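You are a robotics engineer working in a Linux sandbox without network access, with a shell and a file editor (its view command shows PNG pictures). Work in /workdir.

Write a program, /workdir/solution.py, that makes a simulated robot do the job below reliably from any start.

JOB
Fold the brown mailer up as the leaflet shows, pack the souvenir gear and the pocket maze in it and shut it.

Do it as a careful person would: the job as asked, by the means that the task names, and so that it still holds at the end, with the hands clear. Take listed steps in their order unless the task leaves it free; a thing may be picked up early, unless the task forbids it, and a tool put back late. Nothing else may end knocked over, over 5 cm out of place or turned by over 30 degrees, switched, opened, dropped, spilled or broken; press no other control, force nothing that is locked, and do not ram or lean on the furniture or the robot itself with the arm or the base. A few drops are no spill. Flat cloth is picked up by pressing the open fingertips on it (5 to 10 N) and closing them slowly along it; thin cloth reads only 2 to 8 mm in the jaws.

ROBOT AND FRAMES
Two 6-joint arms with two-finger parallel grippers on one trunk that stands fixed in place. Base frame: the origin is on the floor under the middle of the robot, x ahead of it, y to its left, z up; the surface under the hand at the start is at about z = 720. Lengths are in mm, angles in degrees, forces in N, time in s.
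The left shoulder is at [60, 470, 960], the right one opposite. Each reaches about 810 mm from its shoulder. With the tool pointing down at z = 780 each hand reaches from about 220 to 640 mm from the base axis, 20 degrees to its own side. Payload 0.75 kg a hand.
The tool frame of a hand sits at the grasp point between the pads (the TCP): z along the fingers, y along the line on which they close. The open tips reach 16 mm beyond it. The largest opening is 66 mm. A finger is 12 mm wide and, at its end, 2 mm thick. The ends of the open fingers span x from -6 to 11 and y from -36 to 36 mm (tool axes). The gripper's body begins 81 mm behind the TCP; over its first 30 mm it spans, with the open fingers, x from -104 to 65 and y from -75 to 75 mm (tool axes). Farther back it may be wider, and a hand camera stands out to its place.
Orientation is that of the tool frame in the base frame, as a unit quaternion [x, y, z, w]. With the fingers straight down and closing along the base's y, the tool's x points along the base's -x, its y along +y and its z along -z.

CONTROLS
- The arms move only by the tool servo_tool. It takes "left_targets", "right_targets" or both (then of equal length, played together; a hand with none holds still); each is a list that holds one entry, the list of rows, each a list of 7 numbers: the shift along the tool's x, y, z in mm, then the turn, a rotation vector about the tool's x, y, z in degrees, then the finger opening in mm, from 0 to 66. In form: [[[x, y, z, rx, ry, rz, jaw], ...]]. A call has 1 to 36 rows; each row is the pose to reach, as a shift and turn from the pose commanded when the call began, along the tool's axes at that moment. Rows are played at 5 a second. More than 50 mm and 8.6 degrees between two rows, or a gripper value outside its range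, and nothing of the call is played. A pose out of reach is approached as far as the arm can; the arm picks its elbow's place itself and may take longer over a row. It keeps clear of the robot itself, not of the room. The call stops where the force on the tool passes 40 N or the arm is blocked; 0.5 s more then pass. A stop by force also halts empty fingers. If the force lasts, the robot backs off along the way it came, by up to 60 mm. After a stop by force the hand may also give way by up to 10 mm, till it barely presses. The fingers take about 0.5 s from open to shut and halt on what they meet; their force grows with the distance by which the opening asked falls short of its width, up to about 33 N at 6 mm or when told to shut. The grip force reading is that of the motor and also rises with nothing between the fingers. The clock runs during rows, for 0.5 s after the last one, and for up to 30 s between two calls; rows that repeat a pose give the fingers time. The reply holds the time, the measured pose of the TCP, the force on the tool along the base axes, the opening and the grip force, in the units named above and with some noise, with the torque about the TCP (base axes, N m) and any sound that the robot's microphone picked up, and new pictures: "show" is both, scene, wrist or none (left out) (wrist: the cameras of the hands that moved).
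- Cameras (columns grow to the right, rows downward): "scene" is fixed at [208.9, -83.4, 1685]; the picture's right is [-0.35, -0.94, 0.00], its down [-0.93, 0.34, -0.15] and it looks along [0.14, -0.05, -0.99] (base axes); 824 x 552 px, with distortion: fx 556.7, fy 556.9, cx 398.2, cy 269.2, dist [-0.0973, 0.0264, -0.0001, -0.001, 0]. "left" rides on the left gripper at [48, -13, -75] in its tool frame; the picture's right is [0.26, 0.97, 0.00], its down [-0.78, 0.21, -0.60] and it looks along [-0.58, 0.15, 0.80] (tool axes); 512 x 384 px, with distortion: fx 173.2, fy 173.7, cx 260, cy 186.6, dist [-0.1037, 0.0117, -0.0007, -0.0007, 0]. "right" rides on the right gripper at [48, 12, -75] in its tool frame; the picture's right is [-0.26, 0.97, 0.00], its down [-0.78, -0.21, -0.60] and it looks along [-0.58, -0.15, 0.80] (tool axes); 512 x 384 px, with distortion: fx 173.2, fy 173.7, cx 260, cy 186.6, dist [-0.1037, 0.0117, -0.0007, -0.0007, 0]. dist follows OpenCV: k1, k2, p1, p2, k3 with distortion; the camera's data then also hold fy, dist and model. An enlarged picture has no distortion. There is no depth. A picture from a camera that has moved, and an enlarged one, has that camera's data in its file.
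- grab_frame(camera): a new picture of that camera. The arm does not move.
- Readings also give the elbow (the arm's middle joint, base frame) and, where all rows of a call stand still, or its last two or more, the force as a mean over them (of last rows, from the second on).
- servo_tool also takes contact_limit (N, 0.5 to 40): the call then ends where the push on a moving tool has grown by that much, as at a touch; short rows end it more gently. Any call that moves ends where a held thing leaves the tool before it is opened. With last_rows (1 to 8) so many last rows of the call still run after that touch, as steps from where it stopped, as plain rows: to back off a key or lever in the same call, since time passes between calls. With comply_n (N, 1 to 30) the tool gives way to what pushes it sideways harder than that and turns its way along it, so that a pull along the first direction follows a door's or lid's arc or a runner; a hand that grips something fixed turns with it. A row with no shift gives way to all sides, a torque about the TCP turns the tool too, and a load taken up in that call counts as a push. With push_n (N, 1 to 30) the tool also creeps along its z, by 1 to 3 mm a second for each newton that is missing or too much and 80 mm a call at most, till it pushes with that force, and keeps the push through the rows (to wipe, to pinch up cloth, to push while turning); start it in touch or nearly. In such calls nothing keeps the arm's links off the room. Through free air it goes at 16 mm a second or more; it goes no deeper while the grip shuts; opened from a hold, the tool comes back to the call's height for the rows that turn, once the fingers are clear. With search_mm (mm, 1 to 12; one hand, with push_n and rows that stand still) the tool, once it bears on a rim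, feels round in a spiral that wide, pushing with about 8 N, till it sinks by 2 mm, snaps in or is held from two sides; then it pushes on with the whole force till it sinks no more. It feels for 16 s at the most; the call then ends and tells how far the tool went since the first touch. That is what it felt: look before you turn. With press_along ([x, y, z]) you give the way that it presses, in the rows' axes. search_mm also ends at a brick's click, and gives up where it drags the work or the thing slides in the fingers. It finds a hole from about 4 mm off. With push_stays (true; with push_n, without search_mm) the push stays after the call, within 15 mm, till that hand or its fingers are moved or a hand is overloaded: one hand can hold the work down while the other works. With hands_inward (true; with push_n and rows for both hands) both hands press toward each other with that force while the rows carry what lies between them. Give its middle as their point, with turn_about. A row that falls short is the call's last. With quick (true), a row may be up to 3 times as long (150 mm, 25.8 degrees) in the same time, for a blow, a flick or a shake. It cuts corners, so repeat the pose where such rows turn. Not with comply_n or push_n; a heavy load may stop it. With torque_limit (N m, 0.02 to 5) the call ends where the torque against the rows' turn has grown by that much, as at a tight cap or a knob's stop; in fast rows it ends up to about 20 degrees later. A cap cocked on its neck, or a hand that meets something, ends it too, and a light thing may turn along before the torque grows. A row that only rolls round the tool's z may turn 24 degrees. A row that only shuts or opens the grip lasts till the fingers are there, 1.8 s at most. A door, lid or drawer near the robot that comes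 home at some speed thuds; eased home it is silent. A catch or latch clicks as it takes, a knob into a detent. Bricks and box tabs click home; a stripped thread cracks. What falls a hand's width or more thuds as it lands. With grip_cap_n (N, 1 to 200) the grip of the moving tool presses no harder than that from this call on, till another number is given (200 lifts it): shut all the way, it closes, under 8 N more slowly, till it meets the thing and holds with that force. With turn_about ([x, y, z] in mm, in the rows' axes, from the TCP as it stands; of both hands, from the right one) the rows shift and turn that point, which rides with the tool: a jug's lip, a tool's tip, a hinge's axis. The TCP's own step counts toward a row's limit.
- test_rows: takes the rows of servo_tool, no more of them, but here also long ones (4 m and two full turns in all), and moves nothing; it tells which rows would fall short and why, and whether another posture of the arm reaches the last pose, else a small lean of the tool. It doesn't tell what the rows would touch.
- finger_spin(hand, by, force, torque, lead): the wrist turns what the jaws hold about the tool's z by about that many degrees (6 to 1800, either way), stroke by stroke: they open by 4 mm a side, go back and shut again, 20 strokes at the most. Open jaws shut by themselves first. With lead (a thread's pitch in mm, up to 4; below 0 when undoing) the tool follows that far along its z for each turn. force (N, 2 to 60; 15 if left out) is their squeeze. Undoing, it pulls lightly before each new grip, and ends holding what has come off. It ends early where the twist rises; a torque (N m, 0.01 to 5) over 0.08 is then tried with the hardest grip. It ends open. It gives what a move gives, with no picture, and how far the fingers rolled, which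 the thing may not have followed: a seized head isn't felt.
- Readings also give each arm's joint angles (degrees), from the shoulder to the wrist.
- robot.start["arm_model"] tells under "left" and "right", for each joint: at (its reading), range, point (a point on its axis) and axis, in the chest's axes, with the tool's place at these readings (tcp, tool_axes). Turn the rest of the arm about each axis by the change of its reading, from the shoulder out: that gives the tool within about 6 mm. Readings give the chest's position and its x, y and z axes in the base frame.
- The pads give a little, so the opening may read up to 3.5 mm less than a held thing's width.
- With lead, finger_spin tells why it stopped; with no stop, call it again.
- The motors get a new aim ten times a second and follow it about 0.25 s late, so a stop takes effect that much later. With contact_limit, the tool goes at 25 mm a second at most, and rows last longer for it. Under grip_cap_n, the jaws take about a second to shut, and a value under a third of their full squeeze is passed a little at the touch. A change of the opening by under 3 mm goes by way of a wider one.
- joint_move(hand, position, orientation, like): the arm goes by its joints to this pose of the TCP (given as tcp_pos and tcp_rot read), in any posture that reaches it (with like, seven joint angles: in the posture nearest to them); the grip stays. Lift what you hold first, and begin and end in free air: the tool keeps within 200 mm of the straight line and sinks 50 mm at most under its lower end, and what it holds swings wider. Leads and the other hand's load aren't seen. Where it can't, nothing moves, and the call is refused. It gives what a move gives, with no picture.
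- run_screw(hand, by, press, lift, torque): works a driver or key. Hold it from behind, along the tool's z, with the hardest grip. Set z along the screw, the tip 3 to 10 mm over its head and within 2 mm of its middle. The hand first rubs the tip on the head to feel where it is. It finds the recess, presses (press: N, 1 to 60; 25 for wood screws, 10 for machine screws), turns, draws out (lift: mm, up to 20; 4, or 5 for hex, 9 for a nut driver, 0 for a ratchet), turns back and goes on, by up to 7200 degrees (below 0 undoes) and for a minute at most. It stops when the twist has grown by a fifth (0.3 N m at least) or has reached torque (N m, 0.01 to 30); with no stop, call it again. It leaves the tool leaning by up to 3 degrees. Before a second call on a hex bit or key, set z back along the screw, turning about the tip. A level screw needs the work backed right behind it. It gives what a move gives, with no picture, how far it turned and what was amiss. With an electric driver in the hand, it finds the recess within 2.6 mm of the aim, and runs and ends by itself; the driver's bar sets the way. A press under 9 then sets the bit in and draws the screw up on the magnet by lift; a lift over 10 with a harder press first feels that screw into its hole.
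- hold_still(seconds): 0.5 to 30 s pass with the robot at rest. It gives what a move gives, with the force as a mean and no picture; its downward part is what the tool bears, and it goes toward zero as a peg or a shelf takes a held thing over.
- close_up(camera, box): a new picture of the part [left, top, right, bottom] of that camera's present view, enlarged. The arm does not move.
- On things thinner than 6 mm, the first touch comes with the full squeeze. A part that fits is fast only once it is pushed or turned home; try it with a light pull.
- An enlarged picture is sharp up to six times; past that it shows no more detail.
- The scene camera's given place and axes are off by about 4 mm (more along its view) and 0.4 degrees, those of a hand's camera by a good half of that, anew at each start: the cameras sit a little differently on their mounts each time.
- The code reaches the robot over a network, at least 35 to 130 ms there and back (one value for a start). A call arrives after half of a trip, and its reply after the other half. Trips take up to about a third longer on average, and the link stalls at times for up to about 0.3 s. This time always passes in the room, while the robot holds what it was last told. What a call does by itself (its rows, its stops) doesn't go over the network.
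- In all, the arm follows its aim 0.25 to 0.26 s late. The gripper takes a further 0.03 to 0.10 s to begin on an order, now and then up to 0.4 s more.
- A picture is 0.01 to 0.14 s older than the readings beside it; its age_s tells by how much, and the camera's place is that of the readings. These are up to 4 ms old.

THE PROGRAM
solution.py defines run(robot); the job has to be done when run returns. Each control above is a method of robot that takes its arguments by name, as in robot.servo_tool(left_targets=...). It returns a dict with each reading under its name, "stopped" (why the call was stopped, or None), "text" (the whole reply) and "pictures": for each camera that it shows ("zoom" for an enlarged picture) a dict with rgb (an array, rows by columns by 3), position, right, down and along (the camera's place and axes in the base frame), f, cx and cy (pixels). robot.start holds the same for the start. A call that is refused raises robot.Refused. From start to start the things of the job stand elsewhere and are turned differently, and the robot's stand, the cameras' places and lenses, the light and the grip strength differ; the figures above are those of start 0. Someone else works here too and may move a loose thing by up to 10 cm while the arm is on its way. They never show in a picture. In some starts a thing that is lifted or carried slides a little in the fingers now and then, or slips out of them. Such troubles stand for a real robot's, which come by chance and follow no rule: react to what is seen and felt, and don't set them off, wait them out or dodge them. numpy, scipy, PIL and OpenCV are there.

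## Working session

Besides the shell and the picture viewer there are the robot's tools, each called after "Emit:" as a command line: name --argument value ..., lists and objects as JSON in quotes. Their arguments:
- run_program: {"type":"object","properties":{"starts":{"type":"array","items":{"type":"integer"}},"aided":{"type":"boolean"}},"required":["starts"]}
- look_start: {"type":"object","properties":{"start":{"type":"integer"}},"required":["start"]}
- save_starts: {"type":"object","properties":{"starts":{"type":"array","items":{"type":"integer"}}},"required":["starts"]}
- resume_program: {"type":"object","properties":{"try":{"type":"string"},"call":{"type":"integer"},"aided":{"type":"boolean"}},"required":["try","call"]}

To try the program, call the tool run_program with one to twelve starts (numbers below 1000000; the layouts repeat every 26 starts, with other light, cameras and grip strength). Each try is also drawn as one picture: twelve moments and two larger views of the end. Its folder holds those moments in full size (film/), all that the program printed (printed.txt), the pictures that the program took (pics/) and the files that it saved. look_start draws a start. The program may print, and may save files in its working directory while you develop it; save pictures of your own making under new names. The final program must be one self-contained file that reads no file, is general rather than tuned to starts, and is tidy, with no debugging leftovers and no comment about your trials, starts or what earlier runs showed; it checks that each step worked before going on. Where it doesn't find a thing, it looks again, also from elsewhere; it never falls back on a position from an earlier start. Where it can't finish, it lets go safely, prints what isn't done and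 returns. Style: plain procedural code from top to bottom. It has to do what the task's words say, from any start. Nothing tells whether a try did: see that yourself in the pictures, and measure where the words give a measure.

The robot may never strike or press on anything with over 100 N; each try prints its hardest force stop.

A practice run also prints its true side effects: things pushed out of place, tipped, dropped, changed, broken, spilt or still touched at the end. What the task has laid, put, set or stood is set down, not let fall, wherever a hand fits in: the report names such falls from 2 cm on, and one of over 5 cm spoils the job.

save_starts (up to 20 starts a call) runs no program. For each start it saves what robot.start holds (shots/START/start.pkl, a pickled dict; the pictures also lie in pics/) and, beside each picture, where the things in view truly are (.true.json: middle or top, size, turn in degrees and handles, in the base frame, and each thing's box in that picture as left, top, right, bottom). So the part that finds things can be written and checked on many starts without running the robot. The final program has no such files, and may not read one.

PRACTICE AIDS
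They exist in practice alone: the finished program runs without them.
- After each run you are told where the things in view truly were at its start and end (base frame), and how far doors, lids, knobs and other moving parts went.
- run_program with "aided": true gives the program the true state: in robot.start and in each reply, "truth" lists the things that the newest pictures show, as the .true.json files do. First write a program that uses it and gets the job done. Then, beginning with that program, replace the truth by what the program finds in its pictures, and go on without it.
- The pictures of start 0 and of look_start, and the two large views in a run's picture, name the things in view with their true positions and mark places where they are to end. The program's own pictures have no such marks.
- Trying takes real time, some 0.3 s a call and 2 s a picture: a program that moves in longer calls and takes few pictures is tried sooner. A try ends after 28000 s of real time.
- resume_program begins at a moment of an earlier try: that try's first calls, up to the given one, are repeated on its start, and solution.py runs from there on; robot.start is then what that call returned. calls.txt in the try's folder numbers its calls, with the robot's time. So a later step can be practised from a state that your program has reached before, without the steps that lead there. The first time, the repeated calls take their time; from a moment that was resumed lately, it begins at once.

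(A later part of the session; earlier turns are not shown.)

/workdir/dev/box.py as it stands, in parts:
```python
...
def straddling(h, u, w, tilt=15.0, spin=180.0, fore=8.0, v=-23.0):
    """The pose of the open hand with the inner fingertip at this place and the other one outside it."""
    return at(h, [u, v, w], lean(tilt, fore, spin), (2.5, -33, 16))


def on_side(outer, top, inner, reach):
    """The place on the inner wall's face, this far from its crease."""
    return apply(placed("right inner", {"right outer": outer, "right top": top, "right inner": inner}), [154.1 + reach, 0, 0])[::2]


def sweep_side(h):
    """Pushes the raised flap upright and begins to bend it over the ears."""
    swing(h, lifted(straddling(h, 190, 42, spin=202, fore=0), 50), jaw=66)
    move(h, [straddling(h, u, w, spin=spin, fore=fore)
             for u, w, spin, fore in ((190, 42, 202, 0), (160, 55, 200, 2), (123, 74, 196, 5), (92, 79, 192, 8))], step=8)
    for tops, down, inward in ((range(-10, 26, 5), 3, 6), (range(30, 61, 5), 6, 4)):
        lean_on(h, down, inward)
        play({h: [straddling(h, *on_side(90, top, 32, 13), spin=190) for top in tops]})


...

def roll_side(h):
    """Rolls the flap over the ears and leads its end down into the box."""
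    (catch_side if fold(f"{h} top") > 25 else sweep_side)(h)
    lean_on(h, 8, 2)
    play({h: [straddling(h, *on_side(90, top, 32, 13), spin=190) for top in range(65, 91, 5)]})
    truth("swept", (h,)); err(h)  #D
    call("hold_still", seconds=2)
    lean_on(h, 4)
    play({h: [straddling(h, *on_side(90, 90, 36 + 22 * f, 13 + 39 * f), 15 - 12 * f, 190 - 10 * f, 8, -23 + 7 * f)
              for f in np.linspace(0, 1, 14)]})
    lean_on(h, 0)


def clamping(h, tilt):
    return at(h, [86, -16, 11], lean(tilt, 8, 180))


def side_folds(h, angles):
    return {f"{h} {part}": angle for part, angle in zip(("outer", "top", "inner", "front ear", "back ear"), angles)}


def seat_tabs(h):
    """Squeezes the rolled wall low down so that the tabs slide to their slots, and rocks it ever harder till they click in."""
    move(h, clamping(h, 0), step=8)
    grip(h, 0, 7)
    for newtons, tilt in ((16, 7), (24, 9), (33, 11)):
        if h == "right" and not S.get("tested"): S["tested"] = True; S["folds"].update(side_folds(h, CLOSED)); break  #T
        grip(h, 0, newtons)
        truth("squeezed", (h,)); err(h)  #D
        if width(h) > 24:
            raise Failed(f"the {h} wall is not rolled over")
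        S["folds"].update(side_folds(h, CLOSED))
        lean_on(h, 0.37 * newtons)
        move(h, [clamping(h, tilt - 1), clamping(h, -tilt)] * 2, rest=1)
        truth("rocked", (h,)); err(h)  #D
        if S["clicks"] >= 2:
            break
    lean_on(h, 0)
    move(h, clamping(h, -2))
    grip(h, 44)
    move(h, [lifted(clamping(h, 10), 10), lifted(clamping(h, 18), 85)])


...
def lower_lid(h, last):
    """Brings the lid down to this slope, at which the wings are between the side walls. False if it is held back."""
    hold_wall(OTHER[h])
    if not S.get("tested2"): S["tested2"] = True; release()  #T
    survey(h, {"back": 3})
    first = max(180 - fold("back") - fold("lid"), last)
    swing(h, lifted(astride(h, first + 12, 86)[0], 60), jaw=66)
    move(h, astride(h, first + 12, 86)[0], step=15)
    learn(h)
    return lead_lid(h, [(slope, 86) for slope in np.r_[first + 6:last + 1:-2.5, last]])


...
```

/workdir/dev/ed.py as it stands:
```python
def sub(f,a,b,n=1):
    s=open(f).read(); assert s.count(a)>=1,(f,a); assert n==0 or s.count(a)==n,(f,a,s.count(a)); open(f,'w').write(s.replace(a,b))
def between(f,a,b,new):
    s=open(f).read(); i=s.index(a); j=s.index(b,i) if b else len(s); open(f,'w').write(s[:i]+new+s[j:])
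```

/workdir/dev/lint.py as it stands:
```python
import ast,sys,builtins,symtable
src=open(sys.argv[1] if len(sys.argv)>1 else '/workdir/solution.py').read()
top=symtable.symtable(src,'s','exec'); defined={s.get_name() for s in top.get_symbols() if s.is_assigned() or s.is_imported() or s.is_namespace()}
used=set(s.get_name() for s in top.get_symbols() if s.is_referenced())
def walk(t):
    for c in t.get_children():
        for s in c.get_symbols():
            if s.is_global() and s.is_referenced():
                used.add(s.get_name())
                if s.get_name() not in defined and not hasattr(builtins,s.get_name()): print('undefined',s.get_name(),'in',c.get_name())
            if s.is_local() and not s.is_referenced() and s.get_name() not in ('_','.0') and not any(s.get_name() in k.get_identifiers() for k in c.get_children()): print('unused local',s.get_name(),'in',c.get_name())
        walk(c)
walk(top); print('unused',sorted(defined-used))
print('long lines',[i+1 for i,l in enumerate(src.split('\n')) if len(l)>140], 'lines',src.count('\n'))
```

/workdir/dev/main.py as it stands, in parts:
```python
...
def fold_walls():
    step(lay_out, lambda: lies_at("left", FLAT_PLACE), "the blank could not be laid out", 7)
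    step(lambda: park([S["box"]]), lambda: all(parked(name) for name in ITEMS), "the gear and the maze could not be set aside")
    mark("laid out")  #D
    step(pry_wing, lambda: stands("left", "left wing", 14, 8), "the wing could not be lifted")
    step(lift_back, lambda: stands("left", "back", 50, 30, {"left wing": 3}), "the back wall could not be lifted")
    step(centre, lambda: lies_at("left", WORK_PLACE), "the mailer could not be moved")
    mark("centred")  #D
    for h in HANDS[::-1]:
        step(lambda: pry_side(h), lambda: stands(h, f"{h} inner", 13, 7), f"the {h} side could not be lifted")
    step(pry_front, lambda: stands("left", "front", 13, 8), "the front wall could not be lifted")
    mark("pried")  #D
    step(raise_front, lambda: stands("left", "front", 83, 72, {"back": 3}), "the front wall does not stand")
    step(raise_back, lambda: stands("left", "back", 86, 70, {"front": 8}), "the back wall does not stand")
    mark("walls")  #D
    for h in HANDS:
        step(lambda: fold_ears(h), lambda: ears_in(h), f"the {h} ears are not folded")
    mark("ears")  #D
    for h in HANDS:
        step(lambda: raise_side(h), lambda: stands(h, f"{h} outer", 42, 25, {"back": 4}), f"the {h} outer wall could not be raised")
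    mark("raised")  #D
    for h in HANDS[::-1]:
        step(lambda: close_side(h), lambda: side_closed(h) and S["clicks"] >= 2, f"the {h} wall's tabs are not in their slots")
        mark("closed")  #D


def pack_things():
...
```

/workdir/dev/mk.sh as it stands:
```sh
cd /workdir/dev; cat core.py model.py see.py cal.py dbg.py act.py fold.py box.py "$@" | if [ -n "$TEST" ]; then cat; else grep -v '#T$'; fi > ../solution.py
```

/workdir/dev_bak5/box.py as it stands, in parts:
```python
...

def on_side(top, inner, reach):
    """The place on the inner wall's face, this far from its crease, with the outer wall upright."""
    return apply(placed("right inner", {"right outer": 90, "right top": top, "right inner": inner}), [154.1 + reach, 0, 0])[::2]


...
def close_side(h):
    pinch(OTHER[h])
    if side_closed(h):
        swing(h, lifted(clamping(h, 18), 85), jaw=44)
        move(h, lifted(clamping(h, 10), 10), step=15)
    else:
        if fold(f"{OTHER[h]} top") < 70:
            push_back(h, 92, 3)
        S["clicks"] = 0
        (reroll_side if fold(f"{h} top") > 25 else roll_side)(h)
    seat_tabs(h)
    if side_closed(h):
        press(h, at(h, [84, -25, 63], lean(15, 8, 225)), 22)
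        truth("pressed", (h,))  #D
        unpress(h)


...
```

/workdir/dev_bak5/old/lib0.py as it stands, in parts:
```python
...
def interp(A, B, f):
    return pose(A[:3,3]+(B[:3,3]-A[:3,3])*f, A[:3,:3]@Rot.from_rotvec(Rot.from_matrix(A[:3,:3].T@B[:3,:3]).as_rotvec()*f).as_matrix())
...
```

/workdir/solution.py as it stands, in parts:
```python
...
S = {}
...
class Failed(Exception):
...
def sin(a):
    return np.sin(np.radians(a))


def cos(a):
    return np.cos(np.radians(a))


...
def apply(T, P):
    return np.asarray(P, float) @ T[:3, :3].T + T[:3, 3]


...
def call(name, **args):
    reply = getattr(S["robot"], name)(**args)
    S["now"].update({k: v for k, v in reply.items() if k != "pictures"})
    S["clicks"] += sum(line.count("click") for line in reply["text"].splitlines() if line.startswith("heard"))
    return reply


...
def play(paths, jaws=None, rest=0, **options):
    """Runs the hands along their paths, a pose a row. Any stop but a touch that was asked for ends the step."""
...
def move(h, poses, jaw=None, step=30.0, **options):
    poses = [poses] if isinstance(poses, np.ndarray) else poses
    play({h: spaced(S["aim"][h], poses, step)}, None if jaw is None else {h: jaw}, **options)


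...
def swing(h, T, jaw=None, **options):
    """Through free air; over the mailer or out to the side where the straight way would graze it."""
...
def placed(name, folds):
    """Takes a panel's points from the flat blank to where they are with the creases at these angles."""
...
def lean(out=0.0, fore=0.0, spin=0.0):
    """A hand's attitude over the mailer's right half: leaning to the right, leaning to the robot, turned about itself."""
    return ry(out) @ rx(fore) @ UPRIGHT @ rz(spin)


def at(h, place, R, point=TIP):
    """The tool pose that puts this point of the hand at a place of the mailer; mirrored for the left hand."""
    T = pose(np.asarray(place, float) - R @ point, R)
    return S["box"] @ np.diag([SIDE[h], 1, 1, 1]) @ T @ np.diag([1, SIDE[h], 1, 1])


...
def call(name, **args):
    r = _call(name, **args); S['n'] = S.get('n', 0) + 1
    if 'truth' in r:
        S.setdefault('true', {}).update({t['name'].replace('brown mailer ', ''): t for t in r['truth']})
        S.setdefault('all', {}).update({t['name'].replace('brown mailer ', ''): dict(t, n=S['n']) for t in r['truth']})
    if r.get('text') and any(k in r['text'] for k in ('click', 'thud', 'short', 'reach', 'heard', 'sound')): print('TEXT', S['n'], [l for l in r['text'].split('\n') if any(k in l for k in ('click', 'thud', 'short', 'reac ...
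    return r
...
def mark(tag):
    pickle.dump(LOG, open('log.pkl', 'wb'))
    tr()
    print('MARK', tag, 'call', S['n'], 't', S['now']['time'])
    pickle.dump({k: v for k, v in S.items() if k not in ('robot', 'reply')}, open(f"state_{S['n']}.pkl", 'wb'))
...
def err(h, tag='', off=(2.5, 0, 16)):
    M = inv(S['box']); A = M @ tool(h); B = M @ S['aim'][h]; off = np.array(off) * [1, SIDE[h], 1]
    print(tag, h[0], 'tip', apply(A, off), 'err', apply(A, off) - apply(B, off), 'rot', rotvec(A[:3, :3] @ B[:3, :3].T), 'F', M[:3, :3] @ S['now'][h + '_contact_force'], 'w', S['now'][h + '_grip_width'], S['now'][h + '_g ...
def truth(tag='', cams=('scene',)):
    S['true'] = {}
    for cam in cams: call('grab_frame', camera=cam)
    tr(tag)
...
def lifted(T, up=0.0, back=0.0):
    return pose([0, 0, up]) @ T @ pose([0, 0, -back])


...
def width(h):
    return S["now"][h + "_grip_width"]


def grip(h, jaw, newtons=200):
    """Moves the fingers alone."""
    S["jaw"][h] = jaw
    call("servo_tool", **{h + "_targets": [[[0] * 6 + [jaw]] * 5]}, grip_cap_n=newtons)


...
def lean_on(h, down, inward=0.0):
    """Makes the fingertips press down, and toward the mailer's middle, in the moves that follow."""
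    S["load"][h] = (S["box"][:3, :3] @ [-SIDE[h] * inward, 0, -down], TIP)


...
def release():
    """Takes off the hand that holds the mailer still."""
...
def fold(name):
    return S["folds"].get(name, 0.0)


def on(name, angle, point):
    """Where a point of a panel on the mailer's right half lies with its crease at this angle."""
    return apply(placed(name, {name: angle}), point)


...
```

```bash
cd /workdir; cp -r dev dev_bak6; cd dev; python - <<'EOF'
from ed import *
between('box.py','def sweep_side(h):','def clamping(h, tilt):','''def roll_side(h):
    """Pushes the raised flap upright, rolls it over the ears and leads its end down into the box."""
    swing(h, lifted(straddling(h, 190, 42, spin=202, fore=0), 50), jaw=66)
    move(h, [straddling(h, u, w, spin=spin, fore=fore)
             for u, w, spin, fore in ((190, 42, 202, 0), (160, 55, 200, 2), (123, 74, 196, 5), (92, 79, 192, 8))], step=8)
    for tops, down, inward in ((range(-10, 26, 5), 3, 6), (range(30, 61, 5), 6, 4), (range(65, 91, 5), 8, 2)):
        lean_on(h, down, inward)
        play({h: [straddling(h, *on_side(top, 32, 13), spin=190) for top in tops]})
    truth("swept", (h,)); err(h)  #D
    call("hold_still", seconds=2)
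    lean_on(h, 4)
    play({h: [straddling(h, *on_side(90, 36 + 22 * f, 13 + 39 * f), 15 - 12 * f, 190 - 10 * f, 8, -23 + 7 * f)
              for f in np.linspace(0, 1, 14)]})
    lean_on(h, 0)


def reroll_side(h):
    """Pushes a wall that has sprung half open upright with the outer finger, and leads its end down with the inner one."""
    def pushing(angle):
        return at(h, on("right outer", angle, [141, -10, -1]), lean(17, 8, 180), (2.5, 33, 16))

    def leading(slope):
        u, w, tilt = 83 - 42 * cos(slope), 62 - 42 * sin(slope), np.interp(slope, [25, 65], [17, 8])
        jaw = (90.5 - u) / cos(tilt)
        return at(h, [u, -16, w], lean(tilt, 8, 180), (2.5, -jaw / 2, 16)), jaw

    first = fold(f"{h} outer") - 13
    swing(h, lifted(pushing(first), 0, 80), jaw=66)
    move(h, pushing(first), step=10)
    play({h: [pushing(a) for a in np.r_[first:90:4, 90]]})
    truth("upright", (h,)); err(h)  #D
    poses, jaws = zip(*(leading(slope) for slope in range(-10, 66, 5)))
    play({h: poses}, {h: jaws})
    truth("led", (h,)); err(h)  #D


''')
sub('box.py','''def on_side(outer, top, inner, reach):
    """The place on the inner wall's face, this far from its crease."""
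    return apply(placed("right inner", {"right outer": outer,''','''def on_side(top, inner, reach):
    """The place on the inner wall's face, this far from its crease, with the outer wall upright."""
    return apply(placed("right inner", {"right outer": 90,''')
sub('box.py','''        roll_side(h)
    seat_tabs''','''        (reroll_side if fold(f"{h} top") > 25 else roll_side)(h)
    seat_tabs''')
sub('box.py','''        if width(h) > 24:
''','''        if width(h) > 24:
            grip(h, min(66, width(h) + 6))
''')
sub('box.py','''    if not S.get("tested2"): S["tested2"] = True; release()  #T
''','')
EOF
TEST=1 sh mk.sh main.py; python lint.py; grep -n "#T" ../solution.py
```

```text
unused local i in play
unused local h in arc
unused local out in swing
unused local up in swing
unused local box in frames_of
unused local folds in frames_of
unused local hand in edge_samples
unused local way in edge_samples
unused local eye in covered
unused local points in covered
unused local margin in covered
unused local normal in fit
unused local here in fit
unused local frames in pixels
unused local rim in note_unfolded
unused local column in spot
unused local row in spot
unused local u in drag_path
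unused local v in drag_path
unused local R in drag_path
unused local places in drag
unused local least_lean in drag
unused local longest in drag
unused local place in attitudes
unused local A in carry
unused local boxes in park
unused local h in side_folds
unused ['distance_map', 'edge_samples', 'os', 'restore', 'run']
long lines [607, 667, 814, 821, 833, 840, 844, 847] lines 1893
1491:        if h == "right" and not S.get("tested"): S["tested"] = True; S["folds"].update(side_folds(h, CLOSED)); break  #T
```

```bash
cd /workdir/dev; python - <<'EOF'
from ed import *
sub('box.py','''if h == "right" and not S.get("tested"): S["tested"] = True;''','''if not S.get("tested" + h): S["tested" + h] = True;''')
sub('main.py','''        mark("closed")  #D
''','''        mark("closed")  #D
    raise Failed("test end")  #T
''')
EOF
TEST=1 sh mk.sh main.py; grep -n "#T" ../solution.py
```

```text
1491:        if not S.get("tested" + h): S["tested" + h] = True; S["folds"].update(side_folds(h, CLOSED)); break  #T
1851:    raise Failed("test end")  #T
```

Emit:
run_program --starts '[15,16,20,23,25,11]' --aided true

```text
start 15: the program ran to its end; ended at 1047 s after 530 calls; force stops 0; side effects: none; picture: runs/077_start15/film.png
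truly, at the start (base frame, mm): brown mailer middle [349.0, 135.0, 721.0], turned -60.0 degrees; souvenir gear middle [346.0, -194.0, 728.0], turned 86.0 degrees; brown mailer inside top [352.0, 137.0, 723.0], turned -60.0 degrees; pocket maze middle [560.0, -167.0, 728.0], turned 8.0 degrees; brown mailer front wall middle [278.0, 94.0, 721.0], turned to 0.0 degrees (shut 90.0, open 0.0); brown mailer left outer wall middle [290.0, 237.0, 721.0], turned to -0.0 degrees (shut 90.0, open 0.0); brown mailer left front ear middle [225.0, 188.0, 721.0], turned to -0.0 degrees (shut 90.0, open 0.0); brown mailer back wall middle [420.0, 176.0, 721.0], turned to -0.0 degrees (shut 90.0, open 0.0); brown mailer left wall top middle [274.0, 266.0, 721.0], turned to 0.0 degrees (shut 90.0, open 0.0); brown mailer left back ear middle [365.0, 268.0, 721.0], turned to 0.0 degrees (shut 90.0, open 0.0); brown mailer left inner wall middle [258.0, 294.0, 721.0], turned to 0.0 degrees (shut 90.0, open 0.0); brown mailer right outer wall middle [408.0, 32.0, 721.0], turned to -0.0 degrees (shut 90.0, open 0.0); brown mailer right front ear middle [333.0, 1.0, 721.0], turned to -0.0 degrees (shut 90.0, open 0.0); brown mailer right back ear middle [472.0, 81.0, 721.0], turned to 0.0 degrees (shut 90.0, open 0.0); brown mailer right inner wall middle [440.0, -24.0, 721.0], turned to 0.0 degrees (shut 90.0, open 0.0); brown mailer lid middle [490.0, 216.0, 721.0], turned to -0.0 degrees (shut 90.0, open 0.0)
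truly, at the end (base frame, mm): brown mailer middle [382.0, 36.0, 721.0], turned -94.0 degrees; brown mailer inside top [386.0, 35.0, 723.0], turned -94.0 degrees; brown mailer left lid wing middle [441.0, 130.0, 832.0], turned to 14.9 degrees (shut 90.0, open 0.0); brown mailer left wall top middle [388.0, 121.0, 781.0], turned to 83.7 degrees (shut 90.0, open 0.0); brown mailer left outer wall middle [388.0, 124.0, 751.0], turned to 89.5 degrees (shut 90.0, open 0.0); brown mailer left inner wall middle [388.0, 117.0, 752.0], turned to 95.6 degrees (shut 90.0, open 0.0); brown mailer left back ear middle [419.0, 119.0, 751.0], turned to 89.4 degrees (shut 90.0, open 0.0); brown mailer right lid wing middle [433.0, -66.0, 832.0], turned to 1.2 degrees (shut 90.0, open 0.0); brown mailer right wall top middle [377.0, -49.0, 781.0], turned to 82.9 degrees (shut 90.0, open 0.0); brown mailer tuck flap middle [444.0, 32.0, 908.0], turned to 0.2 degrees (shut 90.0, open 0.0); purple plug middle [400.0, 518.0, 728.0], turned -90.0 degrees; brown mailer right outer wall middle [377.0, -53.0, 751.0], turned to 89.5 degrees (shut 90.0, open 0.0); brown mailer lid middle [440.0, 32.0, 831.0], turned to 0.5 degrees (shut 90.0, open 0.0); brown mailer right inner wall middle [377.0, -46.0, 752.0], turned to 96.3 degrees (shut 90.0, open 0.0); brown mailer front wall middle [330.0, 39.0, 751.0], turned to 90.1 degrees (shut 90.0, open 0.0); purple lead middle [293.0, 555.0, 723.0]
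truly, parts that move: brown mailer front wall turns from 90 (shut) to 0 (open) degrees: 0 at the start, 0 to 140.4 on the way, 90.1 at the end; brown mailer left outer wall turns from 90 (shut) to 0 (open) degrees: -0 at the start, -0.2 to 90.5 on the way, 89.5 at the end; brown mailer left front ear turns from 90 (shut) to 0 (open) degrees: -0 at the start, -11.6 to 140.8 on the way, 89.5 at the end; brown mailer back wall turns from 90 (shut) to 0 (open) degrees: -0 at the start, -0.1 to 143 on the way, 86.9 at the end; brown mailer left wall top turns from 90 (shut) to 0 (open) degrees: 0 at the start, 0 to 92.2 on the way, 83.7 at the end; brown mailer left back ear turns from 90 (shut) to 0 (open) degrees: 0 at the start, -16.2 to 138.2 on the way, 89.4 at the end; brown mailer left inner wall turns from 90 (shut) to 0 (open) degrees: 0 at the start, 0 to 108.6 on the way, 95.6 at the end; brown mailer right outer wall turns from 90 (shut) to 0 (open) degrees: -0 at the start, -0.2 to 90.5 on the way, 89.5 at the end
Stopped: test end. Not done: fold the mailer; pack the gear and the maze; shut the mailer

start 16: the program ran to its end; ended at 1072 s after 559 calls; force stops 1, the hardest at 40 N; side effects: none; picture: runs/077_start16/film.png
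truly, at the start (base frame, mm): brown mailer middle [320.0, 151.0, 721.0], turned -67.0 degrees; souvenir gear middle [257.0, -81.0, 728.0], turned 141.0 degrees; brown mailer inside top [323.0, 153.0, 723.0], turned -67.0 degrees; pocket maze middle [543.0, -23.0, 728.0], turned -137.0 degrees; brown mailer right inner wall middle [393.0, -17.0, 721.0], turned to 0.0 degrees (shut 90.0, open 0.0); brown mailer right wall top middle [380.0, 13.0, 721.0], turned to 0.0 degrees (shut 90.0, open 0.0); brown mailer right front ear middle [289.0, 20.0, 721.0], turned to -0.0 degrees (shut 90.0, open 0.0); brown mailer right outer wall middle [367.0, 43.0, 721.0], turned to -0.0 degrees (shut 90.0, open 0.0); brown mailer right back ear middle [437.0, 84.0, 721.0], turned to 0.0 degrees (shut 90.0, open 0.0); brown mailer left back ear middle [351.0, 282.0, 721.0], turned to 0.0 degrees (shut 90.0, open 0.0); brown mailer back wall middle [395.0, 184.0, 721.0], turned to -0.0 degrees (shut 90.0, open 0.0); brown mailer left outer wall middle [273.0, 259.0, 721.0], turned to -0.0 degrees (shut 90.0, open 0.0); brown mailer front wall middle [245.0, 118.0, 721.0], turned to 0.0 degrees (shut 90.0, open 0.0); brown mailer left wall top middle [260.0, 289.0, 721.0], turned to 0.0 degrees (shut 90.0, open 0.0); brown mailer left lid wing middle [430.0, 306.0, 721.0], turned to 0.0 degrees (shut 90.0, open 0.0); brown mailer lid middle [469.0, 216.0, 721.0], turned to -0.0 degrees (shut 90.0, open 0.0)
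truly, at the end (base frame, mm): brown mailer middle [374.0, 41.0, 721.0], turned -94.0 degrees; brown mailer inside top [378.0, 40.0, 723.0], turned -94.0 degrees; brown mailer left lid wing middle [436.0, 134.0, 832.0], turned to 14.7 degrees (shut 90.0, open 0.0); brown mailer left wall top middle [379.0, 126.0, 781.0], turned to 82.5 degrees (shut 90.0, open 0.0); brown mailer left outer wall middle [380.0, 129.0, 751.0], turned to 89.6 degrees (shut 90.0, open 0.0); brown mailer left inner wall middle [379.0, 122.0, 752.0], turned to 96.7 degrees (shut 90.0, open 0.0); brown mailer left back ear middle [411.0, 123.0, 751.0], turned to 89.4 degrees (shut 90.0, open 0.0); brown mailer right lid wing middle [428.0, -62.0, 831.0], turned to 1.2 degrees (shut 90.0, open 0.0); brown mailer tuck flap middle [441.0, 36.0, 908.0], turned to 0.2 degrees (shut 90.0, open 0.0); brown mailer right wall top middle [368.0, -44.0, 781.0], turned to 81.5 degrees (shut 90.0, open 0.0); brown mailer lid middle [435.0, 36.0, 831.0], turned to 0.5 degrees (shut 90.0, open 0.0); brown mailer front wall middle [322.0, 44.0, 751.0], turned to 90.8 degrees (shut 90.0, open 0.0); brown mailer right outer wall middle [368.0, -48.0, 751.0], turned to 89.6 degrees (shut 90.0, open 0.0); brown mailer right inner wall middle [368.0, -41.0, 753.0], turned to 97.8 degrees (shut 90.0, open 0.0); brown mailer right back ear middle [400.0, -47.0, 751.0], turned to 89.4 degrees (shut 90.0, open 0.0); brown mailer back wall middle [429.0, 37.0, 751.0], turned to 85.0 degrees (shut 90.0, open 0.0)
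truly, parts that move: brown mailer right inner wall turns from 90 (shut) to 0 (open) degrees: 0 at the start, -0.2 to 108.5 on the way, 97.8 at the end; brown mailer right wall top turns from 90 (shut) to 0 (open) degrees: 0 at the start, 0 to 88.4 on the way, 81.5 at the end; brown mailer right front ear turns from 90 (shut) to 0 (open) degrees: -0 at the start, -18 to 143.1 on the way, 89.5 at the end; brown mailer right outer wall turns from 90 (shut) to 0 (open) degrees: -0 at the start, -0.2 to 90.5 on the way, 89.6 at the end; brown mailer right back ear turns from 90 (shut) to 0 (open) degrees: 0 at the start, -18.5 to 139.6 on the way, 89.4 at the end; brown mailer left back ear turns from 90 (shut) to 0 (open) degrees: 0 at the start, -15.9 to 138.4 on the way, 89.4 at the end; brown mailer back wall turns from 90 (shut) to 0 (open) degrees: -0 at the start, -0 to 142.8 on the way, 85 at the end; brown mailer left outer wall turns from 90 (shut) to 0 (open) degrees: -0 at the start, -0.2 to 90.5 on the way, 89.6 at the end
The step broke off: stopped in row 7 (right hand): the force on the tool passed its limit at 40 N (the readings are from after the stop); the commanded pose is now the measured one
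Stopped: test end. Not done: fold the mailer; pack the gear and the maze; shut the mailer

start 20: the program ran to its end; ended at 1008 s after 515 calls; force stops 0; side effects: none; picture: runs/077_start20/film.png
truly, at the start (base frame, mm): brown mailer middle [305.0, 98.0, 721.0], turned -91.0 degrees; souvenir gear middle [334.0, -167.0, 728.0], turned -11.0 degrees; brown mailer inside top [309.0, 98.0, 723.0], turned -91.0 degrees; pocket maze middle [474.0, -200.0, 728.0], turned 162.0 degrees; brown mailer left back ear middle [387.0, 205.0, 721.0], turned to 0.0 degrees (shut 90.0, open 0.0); brown mailer left outer wall middle [306.0, 216.0, 721.0], turned to -0.0 degrees (shut 90.0, open 0.0); brown mailer back wall middle [387.0, 97.0, 721.0], turned to -0.0 degrees (shut 90.0, open 0.0); brown mailer left lid wing middle [469.0, 194.0, 721.0], turned to 0.0 degrees (shut 90.0, open 0.0); brown mailer left wall top middle [306.0, 249.0, 721.0], turned to 0.0 degrees (shut 90.0, open 0.0); brown mailer left inner wall middle [307.0, 281.0, 721.0], turned to 0.0 degrees (shut 90.0, open 0.0); brown mailer lid middle [467.0, 96.0, 721.0], turned to -0.0 degrees (shut 90.0, open 0.0); brown mailer left front ear middle [225.0, 207.0, 721.0], turned to -0.0 degrees (shut 90.0, open 0.0); brown mailer front wall middle [223.0, 99.0, 721.0], turned to 0.0 degrees (shut 90.0, open 0.0); brown mailer tuck flap middle [544.0, 95.0, 721.0], turned to -0.0 degrees (shut 90.0, open 0.0); brown mailer right back ear middle [384.0, -11.0, 721.0], turned to 0.0 degrees (shut 90.0, open 0.0); brown mailer right lid wing middle [466.0, -3.0, 721.0], turned to 0.0 degrees (shut 90.0, open 0.0)
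truly, at the end (base frame, mm): brown mailer middle [374.0, 50.0, 721.0], turned -91.0 degrees; brown mailer inside top [378.0, 50.0, 723.0], turned -91.0 degrees; brown mailer left lid wing middle [428.0, 147.0, 832.0], turned to 14.7 degrees (shut 90.0, open 0.0); brown mailer left wall top middle [375.0, 136.0, 781.0], turned to 83.3 degrees (shut 90.0, open 0.0); brown mailer left outer wall middle [376.0, 139.0, 751.0], turned to 89.5 degrees (shut 90.0, open 0.0); brown mailer left inner wall middle [375.0, 132.0, 752.0], turned to 95.9 degrees (shut 90.0, open 0.0); brown mailer left back ear middle [406.0, 135.0, 751.0], turned to 89.4 degrees (shut 90.0, open 0.0); purple plug middle [350.0, 468.0, 728.0], turned -90.0 degrees; brown mailer tuck flap middle [435.0, 50.0, 908.0], turned to 0.4 degrees (shut 90.0, open 0.0); brown mailer right lid wing middle [430.0, -49.0, 832.0], turned to 1.2 degrees (shut 90.0, open 0.0); brown mailer lid middle [432.0, 50.0, 831.0], turned to 0.4 degrees (shut 90.0, open 0.0); purple lead middle [243.0, 505.0, 723.0]; brown mailer front wall middle [322.0, 51.0, 751.0], turned to 90.6 degrees (shut 90.0, open 0.0); brown mailer right wall top middle [373.0, -35.0, 781.0], turned to 79.4 degrees (shut 90.0, open 0.0); purple plug middle [350.0, 542.0, 728.0], turned -90.0 degrees; brown mailer right outer wall middle [373.0, -38.0, 751.0], turned to 89.6 degrees (shut 90.0, open 0.0)
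truly, parts that move: brown mailer left back ear turns from 90 (shut) to 0 (open) degrees: 0 at the start, -16.4 to 136.1 on the way, 89.4 at the end; brown mailer left outer wall turns from 90 (shut) to 0 (open) degrees: -0 at the start, -0.2 to 90.5 on the way, 89.5 at the end; brown mailer back wall turns from 90 (shut) to 0 (open) degrees: -0 at the start, -0.1 to 142.9 on the way, 87.3 at the end; brown mailer left lid wing turns from 90 (shut) to 0 (open) degrees: 0 at the start, 0 to 36.6 on the way, 14.7 at the end; brown mailer left wall top turns from 90 (shut) to 0 (open) degrees: 0 at the start, 0 to 92.7 on the way, 83.3 at the end; brown mailer left inner wall turns from 90 (shut) to 0 (open) degrees: 0 at the start, 0 to 108.5 on the way, 95.9 at the end; brown mailer lid turns from 90 (shut) to 0 (open) degrees: -0 at the start, -0.4 to 6.5 on the way, 0.4 at the end; brown mailer left front ear turns from 90 (shut) to 0 (open) degrees: -0 at the start, -13.8 to 138.5 on the way, 89.5 at the end
Stopped: test end. Not done: fold the mailer; pack the gear and the maze; shut the mailer

start 23: the program ran to its end; ended at 997 s after 493 calls; force stops 0; side effects: none; picture: runs/077_start23/film.png
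truly, at the start (base frame, mm): brown mailer middle [297.0, -27.0, 721.0], turned -95.0 degrees; souvenir gear middle [378.0, -250.0, 728.0], turned -75.0 degrees; brown mailer inside top [301.0, -27.0, 723.0], turned -95.0 degrees; pocket maze middle [591.0, -198.0, 728.0], turned 14.0 degrees; brown mailer left outer wall middle [308.0, 91.0, 721.0], turned to -0.0 degrees (shut 90.0, open 0.0); brown mailer left back ear middle [387.0, 73.0, 721.0], turned to 0.0 degrees (shut 90.0, open 0.0); brown mailer left wall top middle [311.0, 123.0, 721.0], turned to 0.0 degrees (shut 90.0, open 0.0); brown mailer left inner wall middle [314.0, 156.0, 721.0], turned to 0.0 degrees (shut 90.0, open 0.0); brown mailer back wall middle [379.0, -34.0, 721.0], turned to -0.0 degrees (shut 90.0, open 0.0); brown mailer left front ear middle [227.0, 88.0, 721.0], turned to -0.0 degrees (shut 90.0, open 0.0); brown mailer left lid wing middle [468.0, 56.0, 721.0], turned to 0.0 degrees (shut 90.0, open 0.0); brown mailer front wall middle [216.0, -19.0, 721.0], turned to 0.0 degrees (shut 90.0, open 0.0); brown mailer lid middle [459.0, -42.0, 721.0], turned to -0.0 degrees (shut 90.0, open 0.0); brown mailer right lid wing middle [450.0, -140.0, 721.0], turned to 0.0 degrees (shut 90.0, open 0.0); brown mailer right back ear middle [367.0, -142.0, 721.0], turned to 0.0 degrees (shut 90.0, open 0.0); brown mailer right inner wall middle [280.0, -209.0, 721.0], turned to 0.0 degrees (shut 90.0, open 0.0)
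truly, at the end (base frame, mm): brown mailer middle [377.0, 34.0, 721.0], turned -90.0 degrees; souvenir gear middle [522.0, -67.0, 728.0], turned -119.0 degrees; brown mailer inside top [381.0, 34.0, 723.0], turned -90.0 degrees; pocket maze middle [490.0, -130.0, 728.0], turned 26.0 degrees; brown mailer left lid wing middle [433.0, 131.0, 832.0], turned to 14.6 degrees (shut 90.0, open 0.0); brown mailer left wall top middle [378.0, 119.0, 781.0], turned to 82.8 degrees (shut 90.0, open 0.0); brown mailer left outer wall middle [378.0, 122.0, 751.0], turned to 89.6 degrees (shut 90.0, open 0.0); brown mailer left inner wall middle [378.0, 115.0, 752.0], turned to 96.4 degrees (shut 90.0, open 0.0); brown mailer left back ear middle [410.0, 119.0, 751.0], turned to 89.4 degrees (shut 90.0, open 0.0); brown mailer right lid wing middle [437.0, -65.0, 832.0], turned to 1.2 degrees (shut 90.0, open 0.0); brown mailer right wall top middle [377.0, -51.0, 781.0], turned to 83.2 degrees (shut 90.0, open 0.0); brown mailer tuck flap middle [444.0, 33.0, 908.0], turned to 0.5 degrees (shut 90.0, open 0.0); brown mailer right outer wall middle [377.0, -55.0, 751.0], turned to 89.5 degrees (shut 90.0, open 0.0); brown mailer lid middle [438.0, 33.0, 831.0], turned to 0.6 degrees (shut 90.0, open 0.0); brown mailer right inner wall middle [377.0, -48.0, 752.0], turned to 96.0 degrees (shut 90.0, open 0.0); brown mailer right back ear middle [409.0, -52.0, 751.0], turned to 89.4 degrees (shut 90.0, open 0.0)
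truly, parts that move: brown mailer left outer wall turns from 90 (shut) to 0 (open) degrees: -0 at the start, -0.2 to 90.5 on the way, 89.6 at the end; brown mailer left back ear turns from 90 (shut) to 0 (open) degrees: 0 at the start, -15.9 to 139.2 on the way, 89.4 at the end; brown mailer left wall top turns from 90 (shut) to 0 (open) degrees: 0 at the start, 0 to 91.6 on the way, 82.8 at the end; brown mailer left inner wall turns from 90 (shut) to 0 (open) degrees: 0 at the start, -0.1 to 100.6 on the way, 96.4 at the end; brown mailer back wall turns from 90 (shut) to 0 (open) degrees: -0 at the start, -0.1 to 142.6 on the way, 85.3 at the end; brown mailer left front ear turns from 90 (shut) to 0 (open) degrees: -0 at the start, -13.2 to 138.6 on the way, 89.5 at the end; brown mailer left lid wing turns from 90 (shut) to 0 (open) degrees: 0 at the start, 0 to 36.3 on the way, 14.6 at the end; brown mailer front wall turns from 90 (shut) to 0 (open) degrees: 0 at the start, 0 to 141.2 on the way, 90.8 at the end
Stopped: test end. Not done: fold the mailer; pack the gear and the maze; shut the mailer

start 25: the program ran to its end; ended at 1034 s after 520 calls; force stops 0; side effects: none; picture: runs/077_start25/film.png
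truly, at the start (base frame, mm): brown mailer middle [336.0, 153.0, 721.0], turned -106.0 degrees; souvenir gear middle [371.0, -122.0, 728.0], turned -50.0 degrees; brown mailer inside top [340.0, 152.0, 723.0], turned -106.0 degrees; pocket maze middle [258.0, -39.0, 731.0], turned 12.0 degrees; brown mailer right inner wall middle [285.0, -23.0, 721.0], turned to 0.0 degrees (shut 90.0, open 0.0); brown mailer right wall top middle [294.0, 8.0, 721.0], turned to -0.0 degrees (shut 90.0, open 0.0); brown mailer right back ear middle [383.0, 27.0, 721.0], turned to -0.0 degrees (shut 90.0, open 0.0); brown mailer right outer wall middle [303.0, 40.0, 721.0], turned to -0.0 degrees (shut 90.0, open 0.0); brown mailer left outer wall middle [369.0, 266.0, 721.0], turned to 0.0 degrees (shut 90.0, open 0.0); brown mailer right lid wing middle [465.0, 13.0, 721.0], turned to 0.0 degrees (shut 90.0, open 0.0); brown mailer left back ear middle [443.0, 234.0, 721.0], turned to 0.0 degrees (shut 90.0, open 0.0); brown mailer back wall middle [415.0, 130.0, 721.0], turned to -0.0 degrees (shut 90.0, open 0.0); brown mailer left wall top middle [378.0, 298.0, 721.0], turned to 0.0 degrees (shut 90.0, open 0.0); brown mailer left front ear middle [288.0, 279.0, 721.0], turned to -0.0 degrees (shut 90.0, open 0.0); brown mailer front wall middle [257.0, 176.0, 721.0], turned to 0.0 degrees (shut 90.0, open 0.0); brown mailer left inner wall middle [387.0, 329.0, 721.0], turned to 0.0 degrees (shut 90.0, open 0.0)
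truly, at the end (base frame, mm): brown mailer middle [384.0, 31.0, 721.0], turned -93.0 degrees; brown mailer inside top [388.0, 31.0, 723.0], turned -93.0 degrees; brown mailer left lid wing middle [443.0, 126.0, 832.0], turned to 14.8 degrees (shut 90.0, open 0.0); brown mailer left wall top middle [389.0, 116.0, 781.0], turned to 83.7 degrees (shut 90.0, open 0.0); brown mailer left outer wall middle [389.0, 119.0, 751.0], turned to 89.5 degrees (shut 90.0, open 0.0); brown mailer left inner wall middle [389.0, 112.0, 752.0], turned to 95.6 degrees (shut 90.0, open 0.0); brown mailer left back ear middle [420.0, 114.0, 751.0], turned to 89.4 degrees (shut 90.0, open 0.0); brown mailer right lid wing middle [437.0, -71.0, 832.0], turned to 1.2 degrees (shut 90.0, open 0.0); brown mailer right wall top middle [379.0, -54.0, 781.0], turned to 81.6 degrees (shut 90.0, open 0.0); brown mailer right outer wall middle [379.0, -57.0, 751.0], turned to 89.6 degrees (shut 90.0, open 0.0); brown mailer tuck flap middle [447.0, 28.0, 908.0], turned to 0.2 degrees (shut 90.0, open 0.0); brown mailer right inner wall middle [380.0, -50.0, 753.0], turned to 97.6 degrees (shut 90.0, open 0.0); brown mailer lid middle [443.0, 28.0, 831.0], turned to 0.5 degrees (shut 90.0, open 0.0); brown mailer front wall middle [332.0, 34.0, 751.0], turned to 91.0 degrees (shut 90.0, open 0.0); purple plug middle [400.0, 568.0, 728.0], turned -90.0 degrees; brown mailer back wall middle [439.0, 28.0, 751.0], turned to 86.4 degrees (shut 90.0, open 0.0)
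truly, parts that move: brown mailer right inner wall turns from 90 (shut) to 0 (open) degrees: 0 at the start, 0 to 110.3 on the way, 97.6 at the end; brown mailer right wall top turns from 90 (shut) to 0 (open) degrees: -0 at the start, -0 to 85.4 on the way, 81.6 at the end; brown mailer right back ear turns from 90 (shut) to 0 (open) degrees: -0 at the start, -18.5 to 138.4 on the way, 89.4 at the end; brown mailer right outer wall turns from 90 (shut) to 0 (open) degrees: -0 at the start, -0.2 to 90.5 on the way, 89.6 at the end; brown mailer left outer wall turns from 90 (shut) to 0 (open) degrees: 0 at the start, -0.2 to 90.5 on the way, 89.5 at the end; brown mailer right lid wing turns from 90 (shut) to 0 (open) degrees: 0 at the start, 0 to 5.2 on the way, 1.2 at the end; brown mailer left back ear turns from 90 (shut) to 0 (open) degrees: 0 at the start, -15.6 to 138.8 on the way, 89.4 at the end; brown mailer back wall turns from 90 (shut) to 0 (open) degrees: -0 at the start, -0 to 142.8 on the way, 86.4 at the end
Stopped: test end. Not done: fold the mailer; pack the gear and the maze; shut the mailer

start 11: the program ran to its end; ended at 1057 s after 523 calls; force stops 1, the hardest at 40 N; side effects: none; picture: runs/077_start11/film.png
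truly, at the start (base frame, mm): brown mailer middle [365.0, 141.0, 721.0], turned -97.0 degrees; souvenir gear middle [373.0, -141.0, 728.0], turned 166.0 degrees; brown mailer inside top [369.0, 141.0, 723.0], turned -97.0 degrees; pocket maze middle [608.0, -125.0, 728.0], turned -67.0 degrees; brown mailer right inner wall middle [343.0, -40.0, 721.0], turned to 0.0 degrees (shut 90.0, open 0.0); brown mailer right wall top middle [347.0, -8.0, 721.0], turned to 0.0 degrees (shut 90.0, open 0.0); brown mailer right outer wall middle [351.0, 24.0, 721.0], turned to -0.0 degrees (shut 90.0, open 0.0); brown mailer left outer wall middle [379.0, 258.0, 721.0], turned to -0.0 degrees (shut 90.0, open 0.0); brown mailer right back ear middle [432.0, 24.0, 721.0], turned to 0.0 degrees (shut 90.0, open 0.0); brown mailer right front ear middle [272.0, 44.0, 721.0], turned to -0.0 degrees (shut 90.0, open 0.0); brown mailer left wall top middle [383.0, 291.0, 721.0], turned to 0.0 degrees (shut 90.0, open 0.0); brown mailer left front ear middle [298.0, 258.0, 721.0], turned to -0.0 degrees (shut 90.0, open 0.0); brown mailer left back ear middle [458.0, 239.0, 721.0], turned to 0.0 degrees (shut 90.0, open 0.0); brown mailer front wall middle [284.0, 151.0, 721.0], turned to 0.0 degrees (shut 90.0, open 0.0); brown mailer back wall middle [446.0, 131.0, 721.0], turned to -0.0 degrees (shut 90.0, open 0.0); brown mailer left inner wall middle [387.0, 323.0, 721.0], turned to 0.0 degrees (shut 90.0, open 0.0)
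truly, at the end (base frame, mm): brown mailer middle [398.0, 35.0, 721.0], turned -91.0 degrees; souvenir gear middle [487.0, -133.0, 728.0], turned 159.0 degrees; brown mailer inside top [402.0, 35.0, 723.0], turned -91.0 degrees; pocket maze middle [521.0, -73.0, 728.0], turned -28.0 degrees; brown mailer left lid wing middle [454.0, 131.0, 832.0], turned to 14.9 degrees (shut 90.0, open 0.0); brown mailer left wall top middle [401.0, 120.0, 781.0], turned to 83.4 degrees (shut 90.0, open 0.0); brown mailer left outer wall middle [401.0, 123.0, 751.0], turned to 89.5 degrees (shut 90.0, open 0.0); brown mailer left inner wall middle [401.0, 116.0, 752.0], turned to 95.9 degrees (shut 90.0, open 0.0); brown mailer left back ear middle [432.0, 119.0, 751.0], turned to 89.4 degrees (shut 90.0, open 0.0); brown mailer right lid wing middle [454.0, -65.0, 832.0], turned to 1.2 degrees (shut 90.0, open 0.0); brown mailer right wall top middle [396.0, -50.0, 781.0], turned to 82.5 degrees (shut 90.0, open 0.0); brown mailer tuck flap middle [460.0, 33.0, 908.0], turned to 0.3 degrees (shut 90.0, open 0.0); brown mailer right outer wall middle [396.0, -54.0, 751.0], turned to 89.6 degrees (shut 90.0, open 0.0); brown mailer lid middle [457.0, 33.0, 831.0], turned to 0.6 degrees (shut 90.0, open 0.0); brown mailer front wall middle [346.0, 36.0, 751.0], turned to 90.8 degrees (shut 90.0, open 0.0); brown mailer right inner wall middle [396.0, -47.0, 752.0], turned to 96.7 degrees (shut 90.0, open 0.0)
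truly, parts that move: brown mailer right inner wall turns from 90 (shut) to 0 (open) degrees: 0 at the start, 0 to 100.8 on the way, 96.7 at the end; brown mailer right wall top turns from 90 (shut) to 0 (open) degrees: 0 at the start, 0 to 90.8 on the way, 82.5 at the end; brown mailer right outer wall turns from 90 (shut) to 0 (open) degrees: -0 at the start, -0.2 to 90.5 on the way, 89.6 at the end; brown mailer left outer wall turns from 90 (shut) to 0 (open) degrees: -0 at the start, -0.2 to 90.5 on the way, 89.5 at the end; brown mailer right back ear turns from 90 (shut) to 0 (open) degrees: 0 at the start, -18.7 to 140.2 on the way, 89.4 at the end; brown mailer right front ear turns from 90 (shut) to 0 (open) degrees: -0 at the start, -15.7 to 142 on the way, 89.5 at the end; brown mailer left wall top turns from 90 (shut) to 0 (open) degrees: 0 at the start, 0 to 91.9 on the way, 83.4 at the end; brown mailer left front ear turns from 90 (shut) to 0 (open) degrees: -0 at the start, -15.7 to 139.4 on the way, 89.5 at the end
The step broke off: stopped in row 21 (left hand): the force on the tool passed its limit at 40 N (the readings are from after the stop); the commanded pose is now the measured one
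Stopped: test end. Not done: fold the mailer; pack the gear and the maze; shut the mailer
```

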